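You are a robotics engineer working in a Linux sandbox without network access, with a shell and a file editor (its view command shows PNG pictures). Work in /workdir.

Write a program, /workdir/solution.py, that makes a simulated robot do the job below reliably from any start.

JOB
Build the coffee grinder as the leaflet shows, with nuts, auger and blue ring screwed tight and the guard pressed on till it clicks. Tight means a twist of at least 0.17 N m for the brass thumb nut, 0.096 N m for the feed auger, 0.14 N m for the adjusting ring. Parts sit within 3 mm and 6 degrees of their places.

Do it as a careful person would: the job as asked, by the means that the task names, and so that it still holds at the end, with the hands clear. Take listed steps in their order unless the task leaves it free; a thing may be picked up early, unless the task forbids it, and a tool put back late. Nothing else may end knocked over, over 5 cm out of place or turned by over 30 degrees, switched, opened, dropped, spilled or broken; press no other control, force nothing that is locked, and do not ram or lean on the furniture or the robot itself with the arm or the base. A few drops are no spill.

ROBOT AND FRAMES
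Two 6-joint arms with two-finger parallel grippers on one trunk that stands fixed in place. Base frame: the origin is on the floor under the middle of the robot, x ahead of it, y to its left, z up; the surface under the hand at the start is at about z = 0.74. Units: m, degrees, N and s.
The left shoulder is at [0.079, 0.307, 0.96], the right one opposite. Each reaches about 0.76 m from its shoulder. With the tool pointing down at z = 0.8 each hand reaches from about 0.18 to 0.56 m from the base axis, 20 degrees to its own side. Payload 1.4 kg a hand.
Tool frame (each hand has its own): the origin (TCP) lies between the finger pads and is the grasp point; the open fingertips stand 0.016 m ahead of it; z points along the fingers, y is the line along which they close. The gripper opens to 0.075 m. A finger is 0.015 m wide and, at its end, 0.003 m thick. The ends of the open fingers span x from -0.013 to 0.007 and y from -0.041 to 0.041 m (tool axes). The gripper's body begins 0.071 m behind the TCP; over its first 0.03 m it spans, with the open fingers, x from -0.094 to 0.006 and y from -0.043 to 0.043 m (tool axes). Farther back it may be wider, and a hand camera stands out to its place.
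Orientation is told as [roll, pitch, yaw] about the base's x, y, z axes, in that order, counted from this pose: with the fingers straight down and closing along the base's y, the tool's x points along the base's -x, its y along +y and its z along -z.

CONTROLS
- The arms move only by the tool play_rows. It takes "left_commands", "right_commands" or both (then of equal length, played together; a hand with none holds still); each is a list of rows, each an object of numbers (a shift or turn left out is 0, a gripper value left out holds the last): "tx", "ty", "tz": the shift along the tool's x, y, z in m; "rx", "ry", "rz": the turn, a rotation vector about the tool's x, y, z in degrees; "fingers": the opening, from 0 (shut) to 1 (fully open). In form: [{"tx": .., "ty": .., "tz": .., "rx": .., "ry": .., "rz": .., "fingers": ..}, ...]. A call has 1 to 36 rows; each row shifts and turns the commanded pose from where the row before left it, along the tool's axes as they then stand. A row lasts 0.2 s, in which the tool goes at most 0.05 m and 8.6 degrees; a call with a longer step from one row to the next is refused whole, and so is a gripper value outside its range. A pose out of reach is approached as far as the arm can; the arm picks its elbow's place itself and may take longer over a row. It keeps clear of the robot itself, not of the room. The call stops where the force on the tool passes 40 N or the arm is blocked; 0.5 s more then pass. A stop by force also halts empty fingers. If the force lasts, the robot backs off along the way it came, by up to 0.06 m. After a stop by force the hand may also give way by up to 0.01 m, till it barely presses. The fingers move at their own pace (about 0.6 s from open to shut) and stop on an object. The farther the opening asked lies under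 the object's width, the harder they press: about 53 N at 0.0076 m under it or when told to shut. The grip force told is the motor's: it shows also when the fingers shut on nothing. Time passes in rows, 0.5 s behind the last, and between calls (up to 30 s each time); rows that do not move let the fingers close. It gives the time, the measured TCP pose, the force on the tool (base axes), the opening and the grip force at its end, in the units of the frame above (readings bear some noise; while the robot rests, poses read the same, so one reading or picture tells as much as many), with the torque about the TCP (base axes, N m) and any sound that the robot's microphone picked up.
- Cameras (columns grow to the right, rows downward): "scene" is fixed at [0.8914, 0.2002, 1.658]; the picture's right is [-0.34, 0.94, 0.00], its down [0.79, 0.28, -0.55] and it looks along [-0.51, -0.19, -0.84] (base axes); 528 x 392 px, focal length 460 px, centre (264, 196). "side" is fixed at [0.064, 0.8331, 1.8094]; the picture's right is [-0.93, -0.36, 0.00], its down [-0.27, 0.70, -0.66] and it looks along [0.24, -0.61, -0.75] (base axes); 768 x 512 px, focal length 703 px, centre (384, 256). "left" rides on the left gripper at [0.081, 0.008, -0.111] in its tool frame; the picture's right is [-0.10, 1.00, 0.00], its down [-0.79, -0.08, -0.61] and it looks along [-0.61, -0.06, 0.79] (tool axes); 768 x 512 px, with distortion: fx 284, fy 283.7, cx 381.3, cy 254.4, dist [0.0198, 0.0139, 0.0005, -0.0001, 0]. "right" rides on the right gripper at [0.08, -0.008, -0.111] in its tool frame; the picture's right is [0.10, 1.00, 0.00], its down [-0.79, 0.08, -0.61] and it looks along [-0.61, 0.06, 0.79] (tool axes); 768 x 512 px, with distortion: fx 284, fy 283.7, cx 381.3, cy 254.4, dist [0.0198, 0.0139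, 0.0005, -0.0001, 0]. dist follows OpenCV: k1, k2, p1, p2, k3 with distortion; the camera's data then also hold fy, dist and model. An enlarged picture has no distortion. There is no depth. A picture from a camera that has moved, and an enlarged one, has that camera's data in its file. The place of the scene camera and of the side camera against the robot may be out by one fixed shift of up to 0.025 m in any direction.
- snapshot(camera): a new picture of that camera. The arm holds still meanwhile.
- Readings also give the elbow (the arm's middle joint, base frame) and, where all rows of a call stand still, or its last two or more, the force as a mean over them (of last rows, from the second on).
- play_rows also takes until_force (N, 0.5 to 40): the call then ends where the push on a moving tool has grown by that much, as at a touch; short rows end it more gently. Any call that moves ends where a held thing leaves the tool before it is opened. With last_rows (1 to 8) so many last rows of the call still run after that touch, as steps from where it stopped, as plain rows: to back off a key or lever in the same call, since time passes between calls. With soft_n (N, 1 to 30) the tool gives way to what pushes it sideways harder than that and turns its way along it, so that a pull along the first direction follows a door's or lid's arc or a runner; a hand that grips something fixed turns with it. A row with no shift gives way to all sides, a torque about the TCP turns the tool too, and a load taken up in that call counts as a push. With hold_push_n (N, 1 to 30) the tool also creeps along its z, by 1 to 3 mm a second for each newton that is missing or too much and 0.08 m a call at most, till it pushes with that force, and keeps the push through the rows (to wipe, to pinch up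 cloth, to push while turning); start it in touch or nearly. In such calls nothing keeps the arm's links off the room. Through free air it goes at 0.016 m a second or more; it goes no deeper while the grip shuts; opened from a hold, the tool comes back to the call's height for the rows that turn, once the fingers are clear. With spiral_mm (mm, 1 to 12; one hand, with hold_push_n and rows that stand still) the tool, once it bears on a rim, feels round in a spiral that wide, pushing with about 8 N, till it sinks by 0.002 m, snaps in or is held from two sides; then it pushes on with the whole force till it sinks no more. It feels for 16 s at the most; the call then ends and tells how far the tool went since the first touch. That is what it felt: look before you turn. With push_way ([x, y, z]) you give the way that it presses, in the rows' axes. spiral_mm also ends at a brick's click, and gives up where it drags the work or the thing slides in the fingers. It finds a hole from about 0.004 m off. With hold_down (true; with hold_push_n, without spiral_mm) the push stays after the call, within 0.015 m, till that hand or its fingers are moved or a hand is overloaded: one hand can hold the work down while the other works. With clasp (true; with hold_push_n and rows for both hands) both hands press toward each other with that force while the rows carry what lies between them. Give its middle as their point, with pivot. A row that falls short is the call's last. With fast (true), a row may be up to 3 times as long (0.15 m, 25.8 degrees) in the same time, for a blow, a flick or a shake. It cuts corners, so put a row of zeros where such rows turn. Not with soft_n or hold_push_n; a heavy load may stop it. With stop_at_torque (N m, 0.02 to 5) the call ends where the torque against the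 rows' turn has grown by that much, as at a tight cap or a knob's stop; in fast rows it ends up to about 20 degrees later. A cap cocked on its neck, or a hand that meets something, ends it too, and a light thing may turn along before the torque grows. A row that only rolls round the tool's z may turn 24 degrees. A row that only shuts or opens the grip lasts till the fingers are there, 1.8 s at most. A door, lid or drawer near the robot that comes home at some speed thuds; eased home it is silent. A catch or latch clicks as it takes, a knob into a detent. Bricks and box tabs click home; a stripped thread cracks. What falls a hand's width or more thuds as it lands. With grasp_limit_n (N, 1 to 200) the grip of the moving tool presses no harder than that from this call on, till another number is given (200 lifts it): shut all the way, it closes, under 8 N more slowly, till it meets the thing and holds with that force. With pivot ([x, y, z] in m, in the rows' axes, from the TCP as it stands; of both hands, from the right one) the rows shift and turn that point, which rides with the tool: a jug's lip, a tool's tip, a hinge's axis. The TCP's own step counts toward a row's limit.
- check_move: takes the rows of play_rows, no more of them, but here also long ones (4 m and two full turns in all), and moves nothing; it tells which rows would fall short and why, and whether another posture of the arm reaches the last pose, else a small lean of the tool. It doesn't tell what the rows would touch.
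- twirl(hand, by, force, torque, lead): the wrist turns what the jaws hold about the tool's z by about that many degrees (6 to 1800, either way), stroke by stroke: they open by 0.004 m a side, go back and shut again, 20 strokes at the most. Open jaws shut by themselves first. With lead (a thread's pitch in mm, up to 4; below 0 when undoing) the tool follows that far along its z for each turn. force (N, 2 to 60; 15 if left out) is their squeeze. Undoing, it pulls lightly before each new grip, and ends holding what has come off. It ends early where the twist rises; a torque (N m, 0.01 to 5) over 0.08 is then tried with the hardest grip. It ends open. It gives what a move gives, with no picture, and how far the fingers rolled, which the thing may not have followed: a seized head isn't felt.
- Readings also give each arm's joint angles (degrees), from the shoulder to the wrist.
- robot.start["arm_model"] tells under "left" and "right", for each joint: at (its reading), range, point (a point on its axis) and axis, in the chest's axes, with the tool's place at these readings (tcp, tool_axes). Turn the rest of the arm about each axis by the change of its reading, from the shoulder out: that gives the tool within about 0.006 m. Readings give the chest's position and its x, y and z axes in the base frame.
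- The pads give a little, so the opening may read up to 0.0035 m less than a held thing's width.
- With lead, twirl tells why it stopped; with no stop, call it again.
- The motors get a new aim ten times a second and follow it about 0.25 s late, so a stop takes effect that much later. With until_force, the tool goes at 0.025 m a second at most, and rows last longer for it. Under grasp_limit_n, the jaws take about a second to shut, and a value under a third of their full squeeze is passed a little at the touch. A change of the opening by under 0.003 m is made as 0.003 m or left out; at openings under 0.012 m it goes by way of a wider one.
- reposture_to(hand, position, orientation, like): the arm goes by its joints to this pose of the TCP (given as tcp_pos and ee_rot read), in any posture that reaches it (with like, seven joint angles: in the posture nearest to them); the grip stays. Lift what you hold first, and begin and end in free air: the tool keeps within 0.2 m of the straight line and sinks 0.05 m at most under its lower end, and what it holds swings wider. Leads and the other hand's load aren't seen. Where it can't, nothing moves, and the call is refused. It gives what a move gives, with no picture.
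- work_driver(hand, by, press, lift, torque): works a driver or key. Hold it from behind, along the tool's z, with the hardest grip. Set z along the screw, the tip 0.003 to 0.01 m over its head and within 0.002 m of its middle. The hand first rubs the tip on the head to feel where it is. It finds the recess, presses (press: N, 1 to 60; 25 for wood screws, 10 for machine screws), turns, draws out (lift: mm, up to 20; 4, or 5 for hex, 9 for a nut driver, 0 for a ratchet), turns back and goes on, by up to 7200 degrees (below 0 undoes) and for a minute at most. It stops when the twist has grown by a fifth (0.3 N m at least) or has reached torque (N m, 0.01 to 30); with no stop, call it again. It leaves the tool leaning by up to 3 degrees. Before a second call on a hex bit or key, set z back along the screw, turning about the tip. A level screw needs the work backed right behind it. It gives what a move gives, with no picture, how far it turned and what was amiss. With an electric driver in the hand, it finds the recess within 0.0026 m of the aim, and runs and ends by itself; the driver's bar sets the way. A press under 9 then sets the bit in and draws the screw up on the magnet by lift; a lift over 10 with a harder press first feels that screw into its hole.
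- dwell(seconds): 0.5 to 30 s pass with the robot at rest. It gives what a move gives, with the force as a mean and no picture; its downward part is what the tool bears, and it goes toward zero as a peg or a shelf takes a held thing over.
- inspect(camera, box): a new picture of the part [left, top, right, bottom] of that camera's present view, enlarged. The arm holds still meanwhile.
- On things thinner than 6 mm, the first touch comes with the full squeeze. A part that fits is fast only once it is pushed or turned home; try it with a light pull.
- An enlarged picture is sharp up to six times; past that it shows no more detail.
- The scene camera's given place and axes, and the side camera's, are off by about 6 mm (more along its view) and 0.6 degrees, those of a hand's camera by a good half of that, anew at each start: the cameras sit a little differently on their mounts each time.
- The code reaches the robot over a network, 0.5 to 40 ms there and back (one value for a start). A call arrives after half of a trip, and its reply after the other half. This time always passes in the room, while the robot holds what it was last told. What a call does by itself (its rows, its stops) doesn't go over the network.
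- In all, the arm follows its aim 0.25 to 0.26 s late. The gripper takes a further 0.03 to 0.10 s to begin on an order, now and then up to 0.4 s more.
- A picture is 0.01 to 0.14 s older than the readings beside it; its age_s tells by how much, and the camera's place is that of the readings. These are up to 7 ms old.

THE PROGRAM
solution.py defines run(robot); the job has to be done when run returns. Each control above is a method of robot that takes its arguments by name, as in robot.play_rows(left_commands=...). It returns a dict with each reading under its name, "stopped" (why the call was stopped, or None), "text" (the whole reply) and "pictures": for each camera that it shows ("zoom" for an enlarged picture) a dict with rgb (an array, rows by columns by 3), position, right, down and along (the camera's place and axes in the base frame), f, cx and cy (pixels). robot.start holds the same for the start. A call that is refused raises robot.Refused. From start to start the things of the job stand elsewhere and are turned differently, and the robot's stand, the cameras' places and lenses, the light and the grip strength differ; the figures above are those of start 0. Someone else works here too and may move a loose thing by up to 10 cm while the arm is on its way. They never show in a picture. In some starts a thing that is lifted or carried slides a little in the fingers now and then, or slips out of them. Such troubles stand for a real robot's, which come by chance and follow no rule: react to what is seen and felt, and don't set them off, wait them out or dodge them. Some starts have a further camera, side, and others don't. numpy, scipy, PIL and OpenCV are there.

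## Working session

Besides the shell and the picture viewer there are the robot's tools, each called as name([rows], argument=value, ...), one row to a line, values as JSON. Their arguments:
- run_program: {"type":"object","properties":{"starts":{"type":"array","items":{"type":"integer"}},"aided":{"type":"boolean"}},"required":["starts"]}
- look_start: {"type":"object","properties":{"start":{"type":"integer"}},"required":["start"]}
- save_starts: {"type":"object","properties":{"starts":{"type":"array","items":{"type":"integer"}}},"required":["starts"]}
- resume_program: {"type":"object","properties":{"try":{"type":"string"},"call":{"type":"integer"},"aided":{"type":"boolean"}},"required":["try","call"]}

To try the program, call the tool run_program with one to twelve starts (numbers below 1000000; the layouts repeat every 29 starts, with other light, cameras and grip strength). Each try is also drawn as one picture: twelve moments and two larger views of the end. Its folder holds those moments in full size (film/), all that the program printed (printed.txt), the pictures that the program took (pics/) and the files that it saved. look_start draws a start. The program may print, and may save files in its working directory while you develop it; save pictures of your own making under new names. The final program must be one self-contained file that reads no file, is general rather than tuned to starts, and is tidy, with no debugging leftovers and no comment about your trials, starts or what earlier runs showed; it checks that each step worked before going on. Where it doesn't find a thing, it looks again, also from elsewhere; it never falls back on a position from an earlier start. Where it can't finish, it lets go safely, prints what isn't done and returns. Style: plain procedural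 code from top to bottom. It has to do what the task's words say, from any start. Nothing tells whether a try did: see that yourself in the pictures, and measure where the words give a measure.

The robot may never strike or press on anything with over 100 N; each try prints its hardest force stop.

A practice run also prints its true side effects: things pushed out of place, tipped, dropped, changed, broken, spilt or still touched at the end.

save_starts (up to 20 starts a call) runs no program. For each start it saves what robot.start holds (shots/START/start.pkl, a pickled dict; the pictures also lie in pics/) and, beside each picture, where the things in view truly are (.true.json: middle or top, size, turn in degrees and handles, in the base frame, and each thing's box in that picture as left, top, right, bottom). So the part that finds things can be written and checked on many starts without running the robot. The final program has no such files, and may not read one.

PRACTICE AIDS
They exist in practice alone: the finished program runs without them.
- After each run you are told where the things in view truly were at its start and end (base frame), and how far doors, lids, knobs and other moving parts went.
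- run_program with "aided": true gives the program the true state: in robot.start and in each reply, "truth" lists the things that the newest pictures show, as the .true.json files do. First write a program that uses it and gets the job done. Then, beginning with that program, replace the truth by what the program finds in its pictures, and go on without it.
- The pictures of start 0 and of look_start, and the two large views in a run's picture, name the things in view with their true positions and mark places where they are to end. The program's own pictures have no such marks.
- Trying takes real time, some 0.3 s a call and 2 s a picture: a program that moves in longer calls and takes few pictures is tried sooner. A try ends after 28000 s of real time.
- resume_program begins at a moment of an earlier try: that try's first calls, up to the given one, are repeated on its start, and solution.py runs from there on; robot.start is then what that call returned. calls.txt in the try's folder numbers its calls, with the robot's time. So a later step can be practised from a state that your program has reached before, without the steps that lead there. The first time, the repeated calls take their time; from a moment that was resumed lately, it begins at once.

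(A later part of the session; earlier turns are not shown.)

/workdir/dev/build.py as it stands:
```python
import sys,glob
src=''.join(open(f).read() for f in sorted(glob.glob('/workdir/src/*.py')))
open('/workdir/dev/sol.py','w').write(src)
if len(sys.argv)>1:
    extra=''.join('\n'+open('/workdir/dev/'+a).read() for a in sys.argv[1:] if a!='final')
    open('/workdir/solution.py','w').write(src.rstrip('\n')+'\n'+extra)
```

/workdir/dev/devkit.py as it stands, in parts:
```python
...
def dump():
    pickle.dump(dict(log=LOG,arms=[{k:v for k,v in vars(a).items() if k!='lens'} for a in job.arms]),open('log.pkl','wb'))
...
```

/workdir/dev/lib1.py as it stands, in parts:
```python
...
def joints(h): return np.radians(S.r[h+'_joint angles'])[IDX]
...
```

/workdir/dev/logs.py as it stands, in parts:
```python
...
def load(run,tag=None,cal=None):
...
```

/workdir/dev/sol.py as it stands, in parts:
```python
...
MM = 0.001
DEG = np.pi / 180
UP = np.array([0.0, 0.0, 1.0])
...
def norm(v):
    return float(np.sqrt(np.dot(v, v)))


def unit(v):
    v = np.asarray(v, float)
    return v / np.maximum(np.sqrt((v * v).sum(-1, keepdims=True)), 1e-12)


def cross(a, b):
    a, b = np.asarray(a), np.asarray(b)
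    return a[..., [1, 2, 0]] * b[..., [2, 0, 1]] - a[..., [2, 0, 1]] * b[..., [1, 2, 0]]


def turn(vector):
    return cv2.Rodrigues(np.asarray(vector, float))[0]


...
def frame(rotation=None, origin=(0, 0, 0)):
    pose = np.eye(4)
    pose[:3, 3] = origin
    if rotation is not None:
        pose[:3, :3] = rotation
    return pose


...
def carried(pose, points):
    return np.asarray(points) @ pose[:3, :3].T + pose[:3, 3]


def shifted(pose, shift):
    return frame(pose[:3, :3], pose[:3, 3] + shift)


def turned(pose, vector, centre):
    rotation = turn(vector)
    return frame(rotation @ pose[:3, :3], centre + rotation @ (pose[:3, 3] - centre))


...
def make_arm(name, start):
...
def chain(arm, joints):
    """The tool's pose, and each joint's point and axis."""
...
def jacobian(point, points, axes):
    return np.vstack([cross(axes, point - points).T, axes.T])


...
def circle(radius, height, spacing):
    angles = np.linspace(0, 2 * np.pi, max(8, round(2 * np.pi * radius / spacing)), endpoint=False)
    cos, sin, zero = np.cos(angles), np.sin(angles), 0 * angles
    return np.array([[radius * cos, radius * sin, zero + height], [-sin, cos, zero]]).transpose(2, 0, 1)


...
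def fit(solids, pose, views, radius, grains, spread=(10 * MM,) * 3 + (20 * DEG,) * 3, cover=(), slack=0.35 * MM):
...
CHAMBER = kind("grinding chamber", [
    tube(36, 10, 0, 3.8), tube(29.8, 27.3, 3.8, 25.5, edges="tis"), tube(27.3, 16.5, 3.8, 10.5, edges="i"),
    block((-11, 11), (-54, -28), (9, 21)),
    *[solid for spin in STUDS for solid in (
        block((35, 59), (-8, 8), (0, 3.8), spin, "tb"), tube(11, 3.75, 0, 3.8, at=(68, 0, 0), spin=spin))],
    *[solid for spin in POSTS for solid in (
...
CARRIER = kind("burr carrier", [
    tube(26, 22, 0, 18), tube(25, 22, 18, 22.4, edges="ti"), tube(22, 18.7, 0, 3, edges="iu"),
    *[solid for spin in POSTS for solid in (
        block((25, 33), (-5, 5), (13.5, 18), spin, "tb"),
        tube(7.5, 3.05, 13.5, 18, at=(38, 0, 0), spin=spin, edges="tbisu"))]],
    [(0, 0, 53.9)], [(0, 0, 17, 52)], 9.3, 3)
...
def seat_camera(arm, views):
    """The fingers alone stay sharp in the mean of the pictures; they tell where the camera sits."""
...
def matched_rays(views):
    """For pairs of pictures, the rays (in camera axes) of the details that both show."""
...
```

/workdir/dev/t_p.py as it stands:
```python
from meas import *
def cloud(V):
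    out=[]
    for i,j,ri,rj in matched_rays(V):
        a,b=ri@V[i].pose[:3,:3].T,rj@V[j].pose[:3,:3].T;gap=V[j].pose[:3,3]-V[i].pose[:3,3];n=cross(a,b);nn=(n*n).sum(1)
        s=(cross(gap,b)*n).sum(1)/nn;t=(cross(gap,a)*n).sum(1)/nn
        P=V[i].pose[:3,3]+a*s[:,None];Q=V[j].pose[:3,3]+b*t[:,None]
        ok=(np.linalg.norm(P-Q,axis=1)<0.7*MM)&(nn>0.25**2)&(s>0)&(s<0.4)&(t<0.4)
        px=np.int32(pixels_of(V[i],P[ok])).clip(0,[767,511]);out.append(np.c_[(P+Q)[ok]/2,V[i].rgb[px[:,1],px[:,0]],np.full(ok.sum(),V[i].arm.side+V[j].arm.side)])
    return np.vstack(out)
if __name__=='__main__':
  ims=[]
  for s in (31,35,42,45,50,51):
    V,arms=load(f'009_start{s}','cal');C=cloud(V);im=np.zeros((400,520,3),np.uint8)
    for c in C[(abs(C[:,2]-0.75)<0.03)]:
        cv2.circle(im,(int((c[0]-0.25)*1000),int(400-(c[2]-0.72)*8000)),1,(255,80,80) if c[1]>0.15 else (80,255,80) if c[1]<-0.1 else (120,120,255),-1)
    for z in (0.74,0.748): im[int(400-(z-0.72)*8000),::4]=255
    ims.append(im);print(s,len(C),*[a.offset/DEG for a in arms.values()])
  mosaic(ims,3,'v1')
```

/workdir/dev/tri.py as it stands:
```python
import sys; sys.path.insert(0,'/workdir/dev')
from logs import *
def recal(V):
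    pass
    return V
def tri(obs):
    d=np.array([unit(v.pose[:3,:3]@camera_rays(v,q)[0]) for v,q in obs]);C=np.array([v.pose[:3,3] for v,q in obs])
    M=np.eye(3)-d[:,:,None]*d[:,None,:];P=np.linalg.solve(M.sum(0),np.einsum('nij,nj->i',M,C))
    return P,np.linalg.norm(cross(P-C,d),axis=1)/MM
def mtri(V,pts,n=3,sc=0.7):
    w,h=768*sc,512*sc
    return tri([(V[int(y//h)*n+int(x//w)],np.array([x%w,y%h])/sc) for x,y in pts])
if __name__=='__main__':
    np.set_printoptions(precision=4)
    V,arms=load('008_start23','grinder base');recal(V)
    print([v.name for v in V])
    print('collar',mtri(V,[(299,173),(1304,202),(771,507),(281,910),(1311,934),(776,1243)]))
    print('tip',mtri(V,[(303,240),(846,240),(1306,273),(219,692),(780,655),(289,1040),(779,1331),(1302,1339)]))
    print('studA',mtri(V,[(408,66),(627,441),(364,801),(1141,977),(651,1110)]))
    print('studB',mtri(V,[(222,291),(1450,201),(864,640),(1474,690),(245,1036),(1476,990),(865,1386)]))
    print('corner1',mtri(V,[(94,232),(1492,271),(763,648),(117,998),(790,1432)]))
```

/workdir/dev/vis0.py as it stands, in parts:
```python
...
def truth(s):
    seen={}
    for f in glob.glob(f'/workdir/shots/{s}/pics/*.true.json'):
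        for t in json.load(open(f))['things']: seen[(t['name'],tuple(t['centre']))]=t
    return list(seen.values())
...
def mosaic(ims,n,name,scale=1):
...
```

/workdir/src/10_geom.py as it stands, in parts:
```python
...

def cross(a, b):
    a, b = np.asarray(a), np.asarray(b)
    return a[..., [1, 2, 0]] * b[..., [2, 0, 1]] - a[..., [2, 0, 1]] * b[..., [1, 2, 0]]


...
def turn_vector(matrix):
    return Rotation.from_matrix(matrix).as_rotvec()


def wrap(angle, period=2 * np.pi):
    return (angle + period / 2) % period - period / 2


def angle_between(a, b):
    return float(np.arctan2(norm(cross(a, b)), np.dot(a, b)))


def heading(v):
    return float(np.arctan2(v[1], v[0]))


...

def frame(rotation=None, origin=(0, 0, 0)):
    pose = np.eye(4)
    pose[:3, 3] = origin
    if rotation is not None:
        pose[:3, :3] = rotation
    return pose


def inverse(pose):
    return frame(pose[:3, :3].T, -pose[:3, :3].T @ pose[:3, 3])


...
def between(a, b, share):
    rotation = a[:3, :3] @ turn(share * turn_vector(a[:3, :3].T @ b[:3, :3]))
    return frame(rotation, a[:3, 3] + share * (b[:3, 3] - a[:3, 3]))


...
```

```bash
cd /workdir/dev; cat > t_gba.py <<'E'
from meas import *
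LM=pickle.load(open('/workdir/dev/lm.pkl','rb'))
def closeups(V,kind_,guess):
    sp=[10*MM]*3+[2*DEG]*3;r=kind_.radius*1.2
    f=fit(kind_.solids,guess,V,r,(2,1,0.5),spread=sp,slack=0.7*MM);pts=np.array([[.03,0,.02],[-.015,.026,.02],[-.015,-.026,.02]])*kind_.radius/0.04;obs=[]
    for j,v in enumerate(V):
        g=fit(kind_.solids,shifted(f.pose,v.pose[:3,:2]@f.shifts[j]),[v],r,(0.5,0.3,0.25),spread=[3*MM]*3+[1*DEG]*3,slack=1e-6)
        obs.append(unit((carried(g.pose,pts)-v.pose[:3,3])@v.pose[:3,:3]))
    return pts,carried(f.pose,pts),obs
def data(s):
    f=f'/tmp/gba_{s}.pkl'
    if os.path.exists(f): return pickle.load(open(f,'rb'))
    V,arms=load(f'009_start{s}','cal');A=[arms['right'],arms['left']]
    for a in A:
        W=[v for v in V if v.arm is a];a.lens=W[0];seat_camera(a,W)
    pairs=matched_rays(V);L=list(LM[s])
    if s==42:
        T={t['name']:t for t in truth(s)}
        for tag,k,g,off in (('chamber',CHAMBER,frame(turn(UP*-174*DEG),[0.5405,0.4225,0.7455]),.0045),('carrier',CARRIER,frame(turn(UP*-91*DEG),[0.5175,-0.052,0.7435]),-.0095)):
            W,_=load('011_start42',tag);t=T[k.name];R=turn(UP*t['yaw']*DEG);P=frame(R,np.array(t['centre'])-UP*t['size'][2]/2+R@[0,off,0])
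            g[:3,3]=[l for l in L if l['name']==k.name][0]['mine']+P[:3,3]-[l for l in L if l['name']==k.name][0]['true']
            pts,mine,obs=closeups(W,k,g)
            for n in range(3): L.append(dict(name=k.name,true=carried(P,pts[n]),mine=mine[n],obs=[(len(V)+j,o[n]) for j,o in enumerate(obs)],sig=0.1))
            for w in W: w.arm=arms[w.arm.name]
            V+=W
    for v in V: v.rgb=None
    pickle.dump((A,V,pairs,L),open(f,'wb'));return A,V,pairs,L
def regress(arm,q):
    pose,P,Ax=chain(arm,q);com=carried(pose,[-0.035,0,-0.12]);m=lambda j,p:Ax[j]@cross(p-P[j],-UP)
    B=np.zeros((6,8))
    for c,(j,p) in enumerate(((1,P[2]),(1,P[3]),(1,com),(2,P[3]),(2,com),(3,com),(4,com),(5,com))): B[j,c]=m(j,p)*DEG
    return B
def gba(starts,own=0.05,tilt=0.02,flex=10,gain=1e-4,link=1e-3,axis=1e-4,fscale=1e-3,seat=0.5,seatb=1,sgain=1e-4,slink=1e-3,basep=1e-3,show=True):
    D=[data(s) for s in starts];sig=[];idx={}
    def add(key,s): idx[key]=np.arange(len(s))+len(sig);sig.extend(s)
    add('flex',[flex]*8);add('seatb',[seatb*MM]*3);add('sgain',[sgain]*6);add('slink',[slink*MM]*18)
    for k,(A,V,pairs,L) in enumerate(D):
        add(('G',k),[20*MM]*3+[tilt*DEG]*2+[3*DEG])
        for a in A:
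            add(('off',k,a.name),[2*DEG]*3+[4*DEG]*3);add(('seat',k,a.name),[seat*MM]*3);add(('tilt',k,a.name),[0.3*DEG]*3);add(('gain',k,a.name),[gain]*6)
            add(('link',k,a.name),[basep*MM]*3+[link*MM]*15);add(('axis',k,a.name),[axis*DEG]*18);add(('fs',k,a.name),[fscale])
        for i in range(len(V)): add(('own',k,i),[own*DEG]*6)
        for i in range(len(L)): add(('lm',k,i),[0.4*MM]*3)
    sig=np.array(sig);x=np.zeros(len(sig));F0=np.array([.045*11,.045*10+.045*4,.045*9,.15*10,.15*10,.3*10,.45*9,.4*9])
    for k,(A,V,pairs,L) in enumerate(D):
        for a in A: x[idx['off',k,a.name]]=a.offset
        for v in V: v.B=regress(v.arm,v.joints)
    for slack in (10,6,3,2,1,0.7,0.5,0.5):
        N=np.diag(sig**-2.);b=-x/sig**2;agree=0;res=[];cost=0
        for k,(A,V,pairs,L) in enumerate(D):
            S=[];C=[]
            for i,v in enumerate(V):
                a=v.arm;g=lambda n:idx[n,k,a.name];dq=v.joints-np.array([0,30,90,55,90,0])*DEG;fl=v.B@(F0+x[idx['flex']])
                hand,P,Ax=chain(a,v.joints+x[g('off')]+x[idx['own',k,i]]+fl*(1+x[g('fs')])+dq*(x[g('gain')]+x[idx['sgain']]))
                v.pose=hand@frame(turn(x[g('tilt')]))@shifted(a.seat,x[g('seat')]+x[idx['seatb']]);c=v.pose[:3,3];J=jacobian(c,P,Ax)
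                Rk=[np.eye(3)]
                for j in range(5): Rk.append(Rk[-1]@turn(a.axes[j]*(v.joints[j]-np.array([0,0,90,90,90,0])[j]*DEG)) if 0 else turn(Ax[j]*(v.joints[j]-np.array([0,0,90,90,90,0])[j]*DEG))@Rk[-1])
                JL=np.vstack([np.hstack(Rk),np.zeros((3,18))]);JA=np.hstack([jacobian(c,P[j],Rk[j].T) for j in range(6)])
                e=JL@(x[g('link')]+x[idx['slink']])+JA@x[g('axis')];v.pose=shifted(turned(v.pose,e[3:],c),e[:3])
                JS=np.vstack([hand[:3,:3],np.zeros((3,3))])
                S.append(np.hstack([J,J,J@v.B,J*dq,J*dq,JS,JS,jacobian(c,hand[:3,3],hand[:3,:3].T),JL,JL,JA,(J@fl)[:,None]]))
                C.append(np.concatenate([g('off'),idx['own',k,i],idx['flex'],g('gain'),idx['sgain'],g('seat'),idx['seatb'],g('tilt'),g('link'),idx['slink'],g('axis'),g('fs')]))
            for i,j,ri,rj in pairs:
                a,bb=ri@V[i].pose[:3,:3].T,rj@V[j].pose[:3,:3].T;gap=V[j].pose[:3,3]-V[i].pose[:3,3]
                ac,sa,sb=cross(a,bb),cross(bb,gap),cross(gap,a);sc=284/np.sqrt((sa**2).sum(1)+(sb**2).sum(1));er=ac@gap*sc
                ah=((sa*ac).sum(1)<0)&((sb*ac).sum(1)>0);w=ah/(1+(er/slack)**2)**2/slack**2*min(1.0,60/len(er))
                J=np.hstack([-ac,cross(a,sa),ac,cross(bb,sb)])*sc[:,None];M=np.zeros((12,2*len(C[i])));M[:6,:len(C[i])]=S[i];M[6:,len(C[i]):]=S[j];both=np.r_[C[i],C[j]]
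                np.add.at(N,(both[:,None],both),M.T@(J.T*w@J)@M);np.add.at(b,both,-M.T@(J.T@(w*er)));agree+=np.sum(ah&(abs(er)<0.5));cost+=np.sum(ah*(er/slack)**2/(1+(er/slack)**2))*min(1.0,60/len(er))
            G=x[idx['G',k]];c0=np.array([.45,0,.75])
            for n,l in enumerate(L):
                lev=turn(G[3:])@(l['true']-c0);P=c0+lev+G[:3]+x[idx['lm',k,n]]
                for i,ray in l['obs']:
                    v=V[i];d=v.pose[:3,:3]@ray;u=unit(cross(d,[1,0.1,0.05]));U=np.array([u,cross(d,u)]);r=P-v.pose[:3,3];er=U@r
                    J=np.hstack([U,cross(lev,U),U,np.hstack([-U,cross(U,r)])@S[i]]);col=np.r_[idx['G',k],idx['lm',k,n],C[i]]
                    sg=l.get('sig',0.2)*MM*slack/0.5;w=1/(1+(er@er)/(3*sg)**2)/sg**2 if slack<3 else 1/sg**2
                    np.add.at(N,(col[:,None],col),J.T@J*w);np.add.at(b,col,-J.T@er*w);res.append(er);cost+=9*np.log(1+(er@er)/(3*sg)**2)
        x=x+np.linalg.solve(N,b)
    ev=cost+((x/sig)**2).sum()+np.linalg.slogdet(N*sig*sig[:,None])[1]
    al=lambda n:np.array([x[i] for k,i in idx.items() if k[0]==n])
    print('EV %.0f'%ev,'agree',agree,'lm res %.2f'%(np.std(res)/MM),'lm dev',al('lm').std(0)/MM,'own',al('own').std(0)/DEG*100)
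    if show:
        print('  flex',F0+x[idx['flex']],'seatb',x[idx['seatb']]/MM,'seat sd',al('seat').std(0)/MM);print('  off mean',al('off').mean(0)/DEG,'sd',al('off').std(0)/DEG,'tilt',al('tilt').mean(0)/DEG,al('tilt').std(0)/DEG)
        print('  G',(al('G')/([MM]*3+[DEG]*3)).T[2:5].ravel())
    return x,idx,al
if __name__=='__main__':
    S=(31,35,42,45,50,51)
    gba(S);gba(S,tilt=1)
    x,i,al=gba(S,gain=0.01);print(al('gain').mean(0)*100,al('gain').std(0)*100)
    x,i,al=gba(S,link=1,show=False);print(al('link').std(0)/MM)
    x,i,al=gba(S,axis=0.3,show=False);print(al('axis').std(0)/DEG)
    x,i,al=gba(S,basep=3,show=False);print(al('link')[:,:3].T/MM)
    x,i,al=gba(S,fscale=0.3,show=False);print(al('fs').T)
    x,i,al=gba(S,sgain=0.01,show=False);print(x[i['sgain']]*100)
    x,i,al=gba(S,slink=1,show=False);print(x[i['slink']]/MM)
E
time python3 t_gba.py 2>&1 | cut -c1-200
```

```text
EV 15555 agree 16039 lm res 0.17 lm dev [0.32 0.31 0.51] own [3.31 2.81 3.01 2.82 3.7  2.39]
  flex [-1.59  4.29 -1.25 -1.95  1.4   7.49 11.64 17.19] seatb [0.44 0.09 0.25] seat sd [0.36 0.25 0.26]
  off mean [-0.27 -0.43 -0.44  0.53 -0.51  0.47] sd [1.58 0.28 0.44 2.12 1.55 2.38] tilt [0.08 0.04 0.  ] [0.19 0.26 0.07]
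  G [-0.77 -2.75 -3.22 -3.85 -6.18 -1.49  0.01  0.02 -0.    0.    0.    0.01  0.    0.    0.01  0.02  0.02  0.01]
EV 15433 agree 16055 lm res 0.11 lm dev [0.29 0.28 0.34] own [3.19 2.85 3.01 2.78 3.49 2.24]
  flex [-1.45  4.09 -1.16 -2.01  1.54  7.48 12.54 17.16] seatb [ 0.28  0.06 -0.04] seat sd [0.3  0.24 0.23]
  off mean [-0.27 -0.34 -0.42  0.48 -0.51  0.49] sd [1.58 0.3  0.42 2.12 1.55 2.38] tilt [0.07 0.08 0.  ] [0.2  0.26 0.06]
  G [-0.79 -2.62 -3.63 -3.87 -4.64 -1.2   0.4   0.29  0.06  0.04  0.13  0.21  0.24  0.29  0.81  1.16  0.93  0.61]
EV 15695 agree 16082 lm res 0.16 lm dev [0.31 0.3  0.49] own [3.13 2.65 2.77 2.6  3.49 2.12]
  flex [ 0.16  2.5  -1.28 -2.94  1.57  9.02  8.83 22.41] seatb [0.4  0.09 0.24] seat sd [0.39 0.25 0.17]
  off mean [-0.26 -0.04  0.06  0.26 -0.5   0.47] sd [1.57 0.36 0.38 2.11 1.54 2.38] tilt [0.08 0.02 0.  ] [0.19 0.25 0.07]
  G [-0.82 -3.52 -4.14 -4.64 -7.2  -2.57  0.01  0.01 -0.   -0.    0.    0.01  0.    0.    0.01  0.02  0.01  0.01]
[ 0.07 -0.15 -0.13  0.33 -0.32  0.05] [0.13 0.46 0.4  0.18 0.39 0.04]
EV 15571 agree 16099 lm res 0.16 lm dev [0.3 0.3 0.5] own [3.05 2.56 2.85 2.6  3.41 2.33]
[0.   0.   0.   0.5  0.27 0.23 0.03 0.26 0.86 0.59 0.26 0.13 0.28 0.26 0.4  0.28 0.33 0.31]
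EV 15351 agree 16187 lm res 0.11 lm dev [0.27 0.26 0.35] own [2.58 2.11 2.31 2.29 1.71 1.8 ]
[0.22 0.35 0.03 0.14 0.01 0.03 0.1  0.01 0.13 0.16 0.01 0.1  0.01 0.16 0.09 0.04 0.08 0.01]
EV 15416 agree 16135 lm res 0.16 lm dev [0.29 0.23 0.51] own [3.2  2.45 2.32 2.17 3.51 2.34]
[[-0.66  0.59  1.74 -1.73  0.45 -0.24 -0.59  0.39  0.07  0.08 -0.07  0.2 ]
 [-4.93  4.72 -0.88  1.22 -0.38  0.46 -1.6   1.51  2.05 -2.07  0.49 -0.44]
 [-0.82  0.89 -2.26  2.33 -1.95  2.01 -1.02  1.14 -1.09  1.2  -1.14  1.17]]
EV 15570 agree 16049 lm res 0.17 lm dev [0.32 0.31 0.51] own [3.27 2.84 3.01 2.82 3.6  2.39]
[[ 0.25 -0.    0.13 -0.06 -0.03 -0.09  0.24 -0.13  0.09 -0.11  0.09 -0.03]]
EV 15563 agree 16038 lm res 0.17 lm dev [0.32 0.3  0.51] own [3.29 2.74 2.92 2.78 3.71 2.3 ]
[ 0.07 -0.51 -0.06  0.51 -0.34  0.07]
EV 15565 agree 16042 lm res 0.16 lm dev [0.31 0.31 0.51] own [3.32 2.79 2.99 2.81 3.69 2.38]
[ 0.03  0.02  0.08 -0.88  0.08  0.08 -0.09 -0.01 -0.39  0.82  0.04  0.56 -0.27  0.01 -0.82 -0.5  -0.11 -0.13]
real	7m12.474s
user	7m27.356s
sys	0m1.560s
```

```bash
cd /workdir/dev
(python3 - <<'E' > /tmp/gba2.txt 2>&1 &
import t_gba
from t_gba import *
r0=t_gba.regress
def reg(a,q):
    B=r0(a,q);B[:,[0,2,3]]=0;return B
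t_gba.regress=reg
S=(31,35,42,45,50,51)
gba(S,tilt=1,own=0.035)
x,i,al=gba(S,tilt=1,axis=0.15,own=0.035);print(al('axis').std(0)/DEG,al('axis').mean(0)/DEG)
E
); grep -n "fr.pkl" -B22 x1.py | head -40
```

```text
16-            n+=1
17-            go(arm,T)
18-            pts=c+np.array([[r,0,0],[-r,0,0],[0,r,0],[0,-r,0],[0,0,t['size'][2]/2]])
19-            keep(look_at(arm,pts,6),t['name'],truth=t)
20-            if r>0.07:
21-                keep(look_at(arm,c+(pts-c)*0.35,6),t['name'],truth=t)
22-        print(t['name'],n)
23-        go(arm,tool_pose([0.33,arm.side*0.3,0.93],0))
24-def run(robot):
25-    s=start_number(robot);begin(robot);print('start',s)
26-    tr=truth_of(s)
27-    if s==0:
28-        arm=job.arms[0];rec=[]
29-        def do(aims):
30-            send(arm,aims);rec.append((arm.aim.copy(),arm.joints.copy(),arm.force,arm.torque))
31-        for T in (tool_pose([0.40,-0.1,0.84],30*DEG),tool_pose([0.5,-0.2,0.84],70*DEG)):
32-            go(arm,T);q0=arm.aim.copy()
33-            for x in list(np.arange(0,2.1,.2))+list(np.arange(1.8,-2.1,-.2))+list(np.arange(-1.8,2.1,.2)):
34-                do([q0+x*DEG*np.array([.5,1,-1,1,1,1])])
35-            for x in (0,2,0,2,-2,2,-1,1,-1,1):
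36-                a=arm.aim.copy();b=q0+x*DEG*np.array([.5,1,-1,1,1,1])
37-                do([a+(b-a)*k for k in eased(3)]);do([b])
38:        pickle.dump(rec,open('fr.pkl','wb'))
```

```bash
cd /workdir/dev; python3 - <<'E'
from logs import *
rec=pickle.load(open('/workdir/runs/008_start0/fr.pkl','rb'));st=pickle.load(open('/workdir/shots/0/start.pkl','rb'));a=make_arm('right',st)
L=[];Tq=[]
for aim,q,F,M in rec:
    T,p,ax=chain(a,q);L.append(aim-q);Tq.append(jacobian(T[:3,3],p,ax).T@np.r_[F,M])
L=np.array(L);Tq=np.array(Tq)
for j in range(6):
    k,c=np.polyfit(L[:,j],Tq[:,j],1);print(j+1,'kp %.1f c %.3f res %.3f'%(k,c,np.std(Tq[:,j]-k*L[:,j]-c)),'lag range',L[:,j].min()/DEG,L[:,j].max()/DEG)
print(np.hstack([L[:32]/DEG,Tq[:32]])[::2])
print(open('/workdir/runs/010_start31/calls.txt').read()[:600])
E
```

```text
1 kp -14.3 c -0.042 res 0.191 lag range -0.4755937679872035 0.43686282426504924
2 kp 8.3 c 0.050 res 0.259 lag range -1.3797248076789355 1.1713803407102306
3 kp -34.8 c -0.098 res 0.380 lag range -1.2203226212996034 0.85787336371664
4 kp 34.6 c -0.034 res 0.300 lag range -0.8418538189885914 0.8315555195427704
5 kp 1.3 c 0.010 res 0.081 lag range -0.6569759737395203 0.7639980469162838
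6 kp 0.4 c -0.004 res 0.041 lag range -0.8207502715428276 0.7310197356183483
[[ 0.25  0.71 -0.41 -0.39  0.2  -0.32 -0.34  0.05  0.45  0.43  0.18 -0.04]
 [ 0.2   0.9  -0.75  0.07  0.41  0.    0.11  0.07  0.62  0.6  -0.06  0.01]
 [ 0.38  0.71 -0.44  0.11  0.65  0.39 -0.02  0.05  0.45  0.42 -0.03 -0.05]
 [ 0.34  0.76 -0.61  0.45  0.6   0.73  0.22 -0.05  0.1   0.14 -0.12  0.01]
 [ 0.33  1.09 -0.97  0.76  0.51  0.63  0.13 -0.02  0.2   0.21 -0.04 -0.01]
 [ 0.25  0.72 -0.62  0.56  0.52  0.43 -0.04  0.5   0.65  0.34  0.02 -0.01]
 [ 0.11  0.32 -0.22  0.26  0.17  0.01 -0.14  0.35  0.26  0.04  0.09  0.01]
 [-0.08 -0.11  0.22 -0.15 -0.24 -0.39 -0.08  0.18  0.08 -0.04  0.05 -0.04]
 [-0.08 -0.42  0.49 -0.33 -0.35 -0.29 -0.05  0.07 -0.46 -0.5   0.04 -0.01]
 [-0.23 -0.75  0.22 -0.15 -0.28 -0.32  0.44 -0.   -0.44 -0.45 -0.21  0.04]
 [-0.16 -0.94  0.38 -0.2  -0.2  -0.07 -0.19 -0.27 -0.74 -0.55  0.09  0.01]
 [-0.17 -1.14  0.72 -0.55 -0.26 -0.47 -0.03 -0.18 -0.61 -0.47  0.03  0.04]
 [-0.2  -1.03  0.55 -0.51 -0.29 -0.4  -0.19 -0.58 -1.07 -0.66  0.07  0.  ]
 [-0.18 -1.38  0.74 -0.8  -0.2  -0.38  0.17 -0.06 -0.1  -0.05 -0.08  0.05]
 [-0.12 -1.2   0.79 -0.84 -0.19 -0.51  0.07  0.18 -0.01 -0.09 -0.02  0.05]
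 [-0.26 -1.06  0.66 -0.6  -0.6  -0.57 -0.05 -0.18 -0.65 -0.53 -0.01  0.05]]
1 1.5 s play_rows
2 4.7 s play_rows
3 6.2 s play_rows
4 7.6 s play_rows
5 7.6 s snapshot
6 9.6 s play_rows
7 11.0 s play_rows
8 12.3 s play_rows
9 13.7 s play_rows
10 15.0 s play_rows
11 16.4 s play_rows
12 16.4 s snapshot
13 18.0 s play_rows
14 19.9 s play_rows
15 21.9 s play_rows
16 21.9 s snapshot
```

```bash
sleep 100; cat /tmp/gba2.txt; cd /workdir/dev; python3 - <<'E'
from t_p import *
ims=[]
for s in (31,42,45):
    V,arms=load(f'009_start{s}','cal');out=[]
    for i,j,ri,rj in matched_rays(V):
        a,b=ri@V[i].pose[:3,:3].T,rj@V[j].pose[:3,:3].T;gap=V[j].pose[:3,3]-V[i].pose[:3,3];n=cross(a,b);nn=(n*n).sum(1)
        u=(cross(gap,b)*n).sum(1)/nn;t=(cross(gap,a)*n).sum(1)/nn
        P=V[i].pose[:3,3]+a*u[:,None];Q=V[j].pose[:3,3]+b*t[:,None]
        ok=(np.linalg.norm(P-Q,axis=1)<1*MM)&(nn>0.15**2)&(u>0)&(u<0.8);out.append((P+Q)[ok]/2)
    C=np.vstack(out);im=np.zeros((520,500,3),np.uint8);b=[t for t in truth(s) if t['name']=='grinder base'][0]['centre']
    pt=lambda c:(int((c[0]-0.2)*400),int(340-c[1]*400))
    for c in C: cv2.circle(im,pt(c),1,cv2.applyColorMap(np.uint8([[np.clip((c[2]-0.72)*800,0,255)]]),cv2.COLORMAP_TURBO)[0,0,::-1].tolist(),-1)
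    for t in truth(s): cv2.circle(im,pt(t['centre']),int(t['size'][0]*200),(255,255,255),1)
    for x in np.arange(0.2,1.3,0.1): im[::4,pt([x,0])[0]]=120
    ims.append(im);m=(abs(C[:,1]-b[1])<0.2)&(C[:,2]>0.76)&(C[:,0]>b[0]+0.1)&(C[:,2]<1.1);A=np.c_[np.ones(m.sum()),C[m,2]-0.74,C[m,1]-b[1]]
    print(s,b,m.sum(),np.linalg.lstsq(A,C[m,0]-b[0],rcond=None)[0],np.percentile(C[m,2],[1,99]))
mosaic(ims,3,'v1')
E
```

```text
EV 15453 agree 15895 lm res 0.13 lm dev [0.32 0.31 0.35] own [2.73 2.34 2.49 2.19 2.44 1.65]
  flex [ 0.49  1.46  0.4   1.5   0.09  8.14 12.06 17.95] seatb [ 0.23  0.08 -0.1 ] seat sd [0.35 0.27 0.25]
  off mean [-0.28  0.08 -0.56  0.44 -0.52  0.48] sd [1.61 0.29 0.44 2.16 1.57 2.4 ] tilt [0.07 0.08 0.  ] [0.21 0.27 0.07]
  G [-1.98 -2.24 -4.43 -5.05 -4.1  -0.66  0.4   0.27  0.03  0.09  0.13  0.2   0.27  0.32  0.82  1.13  0.93  0.63]
EV 15242 agree 16115 lm res 0.11 lm dev [0.29 0.28 0.33] own [2.29 1.78 1.98 1.8  1.53 1.33]
  flex [ 0.49  1.35  0.4   1.5   0.6   7.55 10.71 14.37] seatb [ 0.21  0.04 -0.31] seat sd [0.29 0.27 0.18]
  off mean [-0.31  0.02 -0.52  0.29 -0.45  0.43] sd [1.54 0.33 0.41 2.06 1.61 2.4 ] tilt [0.07 0.06 0.  ] [0.2  0.19 0.07]
  G [-0.7  -1.4  -3.72 -4.57 -5.53 -0.97  0.4   0.22 -0.1  -0.14  0.06  0.13  0.23  0.26  0.77  1.11  0.9   0.56]
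[0.19 0.21 0.01 0.09 0.   0.01 0.06 0.   0.11 0.1  0.   0.08 0.   0.06 0.06 0.01 0.05 0.  ] [-0.08 -0.01 -0.    0.   -0.   -0.   -0.02 -0.    0.04  0.    0.   -0.02  0.    0.   -0.01  0.01  0.09 -0.  ]
31 [0.605, -0.014, 0.779] 1119 [ 0.17  0.56 -0.01] [0.76 1.  ]
42 [0.464, 0.116, 0.779] 989 [0.22 0.6  0.12] [0.76 0.99]
45 [0.528, 0.102, 0.779] 1611 [0.21 0.6  0.15] [0.76 0.97]
```

View /workdir/pics/v1.png

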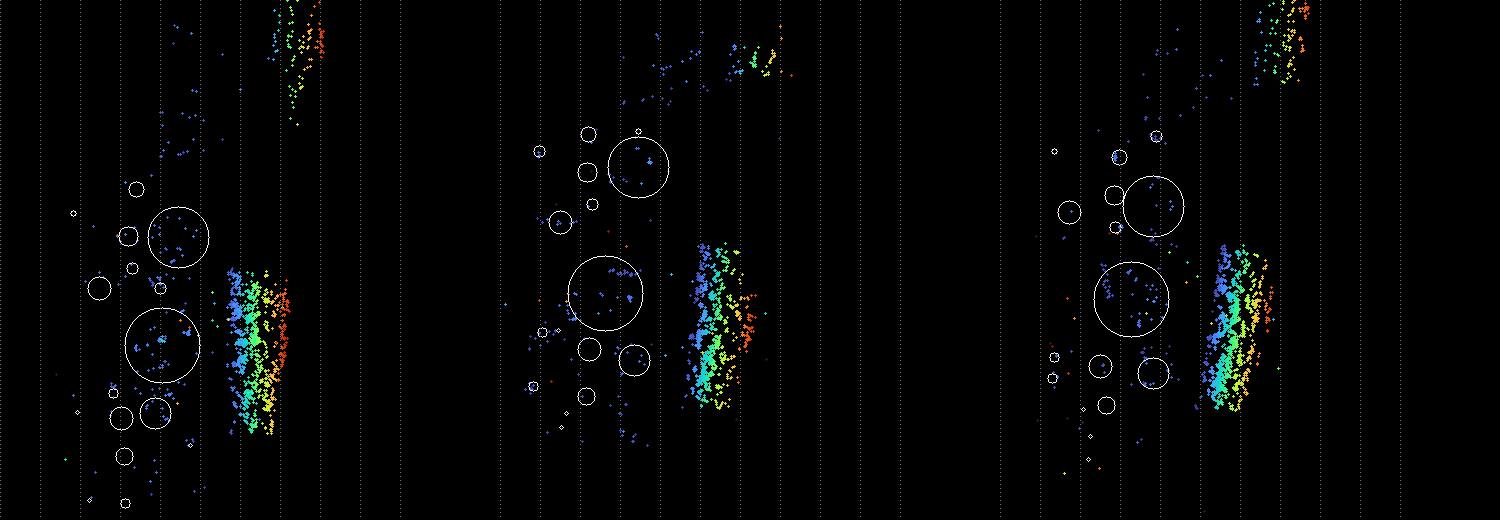

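```bash
cd /workdir; cp -r src /workdir/dev/src_old; cat > src/00_head.py <<'E'
"""Builds the coffee grinder of the leaflet with two soft arms and their hand cameras."""
from types import SimpleNamespace as Record

import cv2
import numpy as np
from scipy.spatial.transform import Rotation

cv2.setNumThreads(1)

MM = 0.001
DEG = np.pi / 180
UP = np.array([0.0, 0.0, 1.0])
TABLE = 0.74
BOARD = 0.748

JOINTS = [0, 1, 3, 4, 5, 6]
SQUARE = np.array([0, 0, 90, 90, 90, 0]) * DEG
TOOL_DOWN = np.diag([-1.0, 1.0, -1.0])
OPEN = 75 * MM
TIP = 15.5 * MM

# Per joint: the gears' play, the sag per metre of lever, how far a move ends behind its aim, the least move that
# breaks the friction, how much a move scatters, and the stiffness (N m per radian).
PLAY = np.array([0.14, 0.04, 0.02, 0.02, 0.07, 0.08]) * DEG
FLEX = np.array([0, 2.3, 0, 8.5, 11.5, 15]) * DEG
LAG = np.array([0.28, 0.85, 0.55, 0.45, 0.4, 0.45]) * DEG
LEAST = np.array([0.15, 0.45, 0.45, 0.35, 0.3, 0.3]) * DEG
SCATTER = np.array([0.08, 0.2, 0.25, 0.22, 0.12, 0.15]) * DEG
STIFFNESS = np.array([90, 90, 90, 25, 12, 12])

job = Record()


class Failed(Exception):
    """A step did not work out."""

E
cat > src/20_arm.py <<'E'

# ---------------------------------------------------------------- the arms' kinematics

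def make_arm(name, start):
    model = start["arm_model"][name]
    chest = np.array([0.0, 0.0, round(start["chest position"][2], 2)])
    axes = Rotation.from_matrix(np.array(model["tool_axes"]).T).as_matrix()
    arm = Record(name=name, side=1 if name == "left" else -1, at=np.radians(model["at"])[JOINTS],
                 range=np.radians(model["range"])[JOINTS], points=np.array(model["point"])[JOINTS] + chest,
                 axes=unit(np.array(model["axis"])[JOINTS]), tool=frame(axes, model["tcp"] + chest),
                 stand=np.eye(4), offset=np.zeros(6), play=np.zeros(6), lag=np.array([LAG, LAG]), held=None)
    arm.told_mount = inverse(arm.tool) @ told_camera(start["pictures"][name])
    arm.mount = arm.told_mount.copy()
    arm.joints, arm.aim = arm.at.copy(), arm.at.copy()
    tool, arm.square, _ = chain(arm, SQUARE)
    arm.wrist = carried(inverse(tool), [*arm.square[5, :2], arm.square[4, 2]])
    return arm


def told_camera(picture):
    axes = np.stack([picture["right"], picture["down"], picture["along"]], 1)
    return frame(Rotation.from_matrix(axes).as_matrix(), picture["position"])


def chain(arm, joints):
    """The tool's pose, and each joint's point and axis."""
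    rotation, shift = arm.stand[:3, :3], arm.stand[:3, 3]
    points, axes = np.empty((6, 3)), np.empty((6, 3))
    for k in range(6):
        points[k], axes[k] = rotation @ arm.points[k] + shift, rotation @ arm.axes[k]
        rotation = rotation @ turn(arm.axes[k] * (joints[k] - arm.at[k]))
        shift = points[k] - rotation @ arm.points[k]
    return frame(rotation, shift) @ arm.tool, points, axes


def jacobian(point, points, axes):
    return np.vstack([cross(axes, point - points).T, axes.T])


def pose_error(goal, pose):
    rotation = cv2.Rodrigues(goal[:3, :3] @ pose[:3, :3].T)[0][:, 0]
    return np.concatenate([goal[:3, 3] - pose[:3, 3], rotation])


def postures(arm, goals):
    """The true joint angles for tool poses, and how far they lie within the arm's range (below 0: out of reach)."""
    goals, (foot, shoulder, elbow, cuff, wrist, _) = inverse(arm.stand) @ goals, arm.square
    x, z = goals[..., :3, 0], goals[..., :3, 2]
    centre = goals[..., :3, :3] @ arm.wrist + goals[..., :3, 3] - foot
    out = unit(centre * [1, 1, 0])
    across = cross(UP, out)
    roll = np.arcsin(np.clip(dot(z, across), -1, 1))
    pitch = np.arctan2(-dot(z, out), -z[..., 2])
    back = -out * np.cos(pitch)[..., None] + UP * np.sin(pitch)[..., None]
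    spin = np.arctan2(dot(cross(back, x), z), dot(back, x))
    ahead = dot(centre, out) + (cuff - wrist)[2] * np.sin(pitch) - (shoulder - foot)[0]
    above = centre[..., 2] + (cuff - wrist)[2] * np.cos(pitch) - (shoulder - foot)[2]
    upper, fore = norm(elbow - shoulder), norm(cuff - elbow)
    bend = np.arccos(np.clip((ahead ** 2 + above ** 2 - upper ** 2 - fore ** 2) / (2 * upper * fore), -1, 1))
    second = np.arctan2(ahead, above) - np.arctan2(fore * np.sin(bend), upper + fore * np.cos(bend))
    third = bend + np.arctan2((cuff - elbow)[2], (cuff - elbow)[0])
    joints = np.stack([-arm.side * np.arctan2(out[..., 1], out[..., 0]), second, third,
                       wrap(pitch + np.pi - second - third), np.pi / 2 + arm.side * roll, -arm.side * spin], -1)
    room = np.minimum(joints - np.maximum(arm.offset, 0) - arm.range[:, 0],
                      arm.range[:, 1] - joints + np.minimum(arm.offset, 0)).min(-1)
    return joints, np.minimum(np.minimum(room, bend - 15 * DEG), 60 * DEG - np.abs(roll)) - 3 * DEG


def track_joints(arm, told, angles, turn_noise):
    """Merges the read pose and the read joint angles, and follows the play in the gears."""
    pose, points, axes = chain(arm, angles)
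    weight = 1 / np.array([0.1 * MM] * 3 + [turn_noise] * 3 + [0.05 * DEG] * 6)
    slope = np.vstack([jacobian(pose[:3, 3], points, axes), np.eye(6)]) * weight[:, None]
    error = np.concatenate([pose_error(arm.stand @ told, pose), np.zeros(6)]) * weight
    joints = angles + np.linalg.lstsq(slope, error, rcond=None)[0]
    arm.play = np.clip(arm.play + joints - arm.joints, -PLAY, PLAY)
    arm.joints = joints


def sag(arm, joints):
    """How far the links bend under their weight."""
    pose, points, axes = chain(arm, joints)
    centres = np.array([points[3]] * 3 + [carried(pose, [-0.035, 0, -0.12])] * 3)
    return -FLEX * cross(axes, centres - points)[:, 2]


def true_joints(arm):
    return arm.joints - arm.play + arm.offset + sag(arm, arm.joints)


def motor_joints(arm, joints):
    return joints - arm.offset - sag(arm, joints - arm.offset)


def hand_pose(arm):
    return chain(arm, true_joints(arm))[0]


def bearing(arm, point):
    return heading(point - arm.square[0])


def span(arm, point):
    return norm((point - arm.square[0])[:2])

E
python3 - <<'E'
s=open('/workdir/src/10_geom.py').read()
s=s.replace('''def cross(a, b):''','''def dot(a, b):
    return (a * b).sum(-1)


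def cross(a, b):''')
s=s.replace('''def frame(rotation''','''def slant(pose):
    return angle_between(pose[:3, 2], UP)


def frame(rotation''')
open('/workdir/src/10_geom.py','w').write(s)
E
cat > src/25_move.py <<'E'

# ---------------------------------------------------------------- moving

def take_readings(reply):
    for arm in job.arms:
        axes = Rotation.from_euler("xyz", reply[arm.name + "_ee_rot"], degrees=True).as_matrix() @ TOOL_DOWN
        angles = np.radians(reply[arm.name + "_joint angles"])[JOINTS]
        track_joints(arm, frame(axes, reply[arm.name + "_tcp_pos"]), angles, 0.04 * DEG)
        arm.opening = reply[arm.name + "_opening"]
        arm.force = np.array(reply[arm.name + "_wrist_force"])
        arm.torque = np.array(reply[arm.name + "_torque"])
    job.reply = reply


def send(arm, aims, opening=None, **options):
    """Plays motor aims as rows."""
    rows, pose = [], chain(arm, arm.aim)[0]
    for aim in aims:
        goal = chain(arm, aim)[0]
        step = inverse(pose) @ goal
        count = int(max(norm(step[:3, 3]) / 0.048, norm(turn_vector(step[:3, :3])) / (8.4 * DEG))) + 1
        for later in [between(pose, goal, k / count) for k in range(1, count + 1)]:
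            step, pose = inverse(pose) @ later, later
            values = np.concatenate([step[:3, 3], turn_vector(step[:3, :3]) / DEG])
            rows.append(dict(zip(("tx", "ty", "tz", "rx", "ry", "rz"), values.tolist())))
    if opening is not None:
        rows[0]["fingers"] = float(np.clip(opening / OPEN, 0, 1))
    for first in range(0, len(rows), 36):
        reply = job.robot.play_rows(**{arm.name + "_commands": rows[first:first + 36]}, **options)
        take_readings(reply)
        if reply["stopped"] or "out of reach" in reply["text"]:
            arm.aim = arm.joints.copy()
            raise Failed("the %s arm stopped: %s" % (arm.name, reply["stopped"] or "out of reach"))
    arm.aim = aims[-1].copy()


def set_fingers(arm, opening, force=200):
    send(arm, [arm.aim], opening, grasp_limit_n=force)


def follow(arm, path, opening=None, push=None, learn=False):
    """Moves through true joint angles. Each aim leads by what friction takes, and by what the push (N) needs."""
    now = true_joints(arm)
    path = np.array([now, *path])
    poses = np.array([chain(arm, joints)[0] for joints in path])
    lengths = [max(norm(step[:3]) / 0.03, norm(step[3:]) / (5.5 * DEG), 1e-6)
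               for step in map(pose_error, poses[1:], poses[:-1])]
    marks = np.concatenate([[0], np.cumsum(lengths)])
    share = np.linspace(0, 1, int(marks[-1]) + 4)[1:]
    path = np.array([np.interp(share * share * (3 - 2 * share) * marks[-1], marks, column) for column in path.T]).T
    aims, last, way = [], now, np.zeros(6)
    for k, joints in enumerate(path):
        coming = path[min(k + 2, len(path) - 1)] - last
        way = np.where(np.abs(coming) > 0.5 * LEAST, np.sign(coming), way)
        last = np.where(way != 0, joints, last)
        aim = motor_joints(arm, last) + np.where(way != 0, way * (arm.lag[np.int32(way > 0), range(6)] + PLAY), arm.play)
        if push is not None:
            pose, points, axes = chain(arm, joints)
            aim += jacobian(pose[:3, 3], points, axes)[:3].T @ push / STIFFNESS * share[k]
        aims.append(aim)
    send(arm, aims, opening)
    if learn:
        for k in np.flatnonzero(np.abs(true_joints(arm) - now) > LEAST):
            side = int(way[k] > 0), k
            arm.lag[side] += 0.2 * np.clip(way[k] * (arm.aim - arm.joints)[k] - arm.lag[side], -LAG[k], LAG[k])


def joint_path(arm, poses):
    joints, room = postures(arm, np.array(poses))
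    if room.min() < -2.5 * DEG:
        raise Failed("a move is out of the %s arm's reach" % arm.name)
    return joints


def glide(arm, goal, opening=None, push=None, learn=False):
    """A straight move."""
    start = hand_pose(arm)
    follow(arm, joint_path(arm, [between(start, goal, share) for share in (0.25, 0.5, 0.75, 1)]), opening, push, learn)


def settle(arm, goal, point, weight, tries=5):
    """Nudges as few joints as will do until the tool stands at goal. The error that counts is weight times the
    shift of point (tool axes) and the turn; it is to get below 1."""
    choices = (np.arange(1, 64)[:, None] >> np.arange(6)) & 1 > 0
    for attempt in range(tries + 1):
        now = true_joints(arm)
        pose, points, axes = chain(arm, now)
        error = weight @ pose_error(goal @ frame(None, point), pose @ frame(None, point))
        if norm(error) < 1 or attempt == tries:
            return norm(error)
        slope, options = weight @ jacobian(carried(pose, point), points, axes), []
        for moving in choices:
            step = np.zeros(6)
            step[moving] = np.linalg.lstsq(slope[:, moving], error, rcond=None)[0]
            step = np.sign(step) * np.maximum(np.abs(step), LEAST)
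            options.append((norm(error - slope @ step) ** 2 + ((slope * SCATTER * moving) ** 2).sum(), step))
        follow(arm, [now + min(options, key=lambda option: option[0])[1]], learn=True)


def tolerance(level_mm, height_mm, tilt, spin):
    return np.diag(1 / np.array([level_mm * MM, level_mm * MM, height_mm * MM, tilt * DEG, tilt * DEG, spin * DEG]))

E
python3 dev/build.py; cd dev; python3 - <<'E'
from logs import *
st=pickle.load(open('/workdir/shots/3/start.pkl','rb'));rng=np.random.default_rng(0)
for n in ('left','right'):
    a=make_arm(n,st);a.stand=frame(turn([.01,.02,.03]),[.003,.001,.005])
    Q=(np.array([0,30,90,45,90,0])+rng.uniform(-1,1,(200,6))*[70,40,50,40,50,110])*DEG
    q,r=postures(a,np.array([chain(a,q)[0] for q in Q]));print(np.abs(q-Q).max(0)/DEG,(r>0).mean(),a.wrist/MM)
E
```

```text
[0.02 0.02 0.01 0.02 0.02 0.01] 1.0 [ -44.      0.   -166.26]
[0.02 0.02 0.02 0.02 0.02 0.01] 1.0 [ -43.94   -0.02 -166.27]
```

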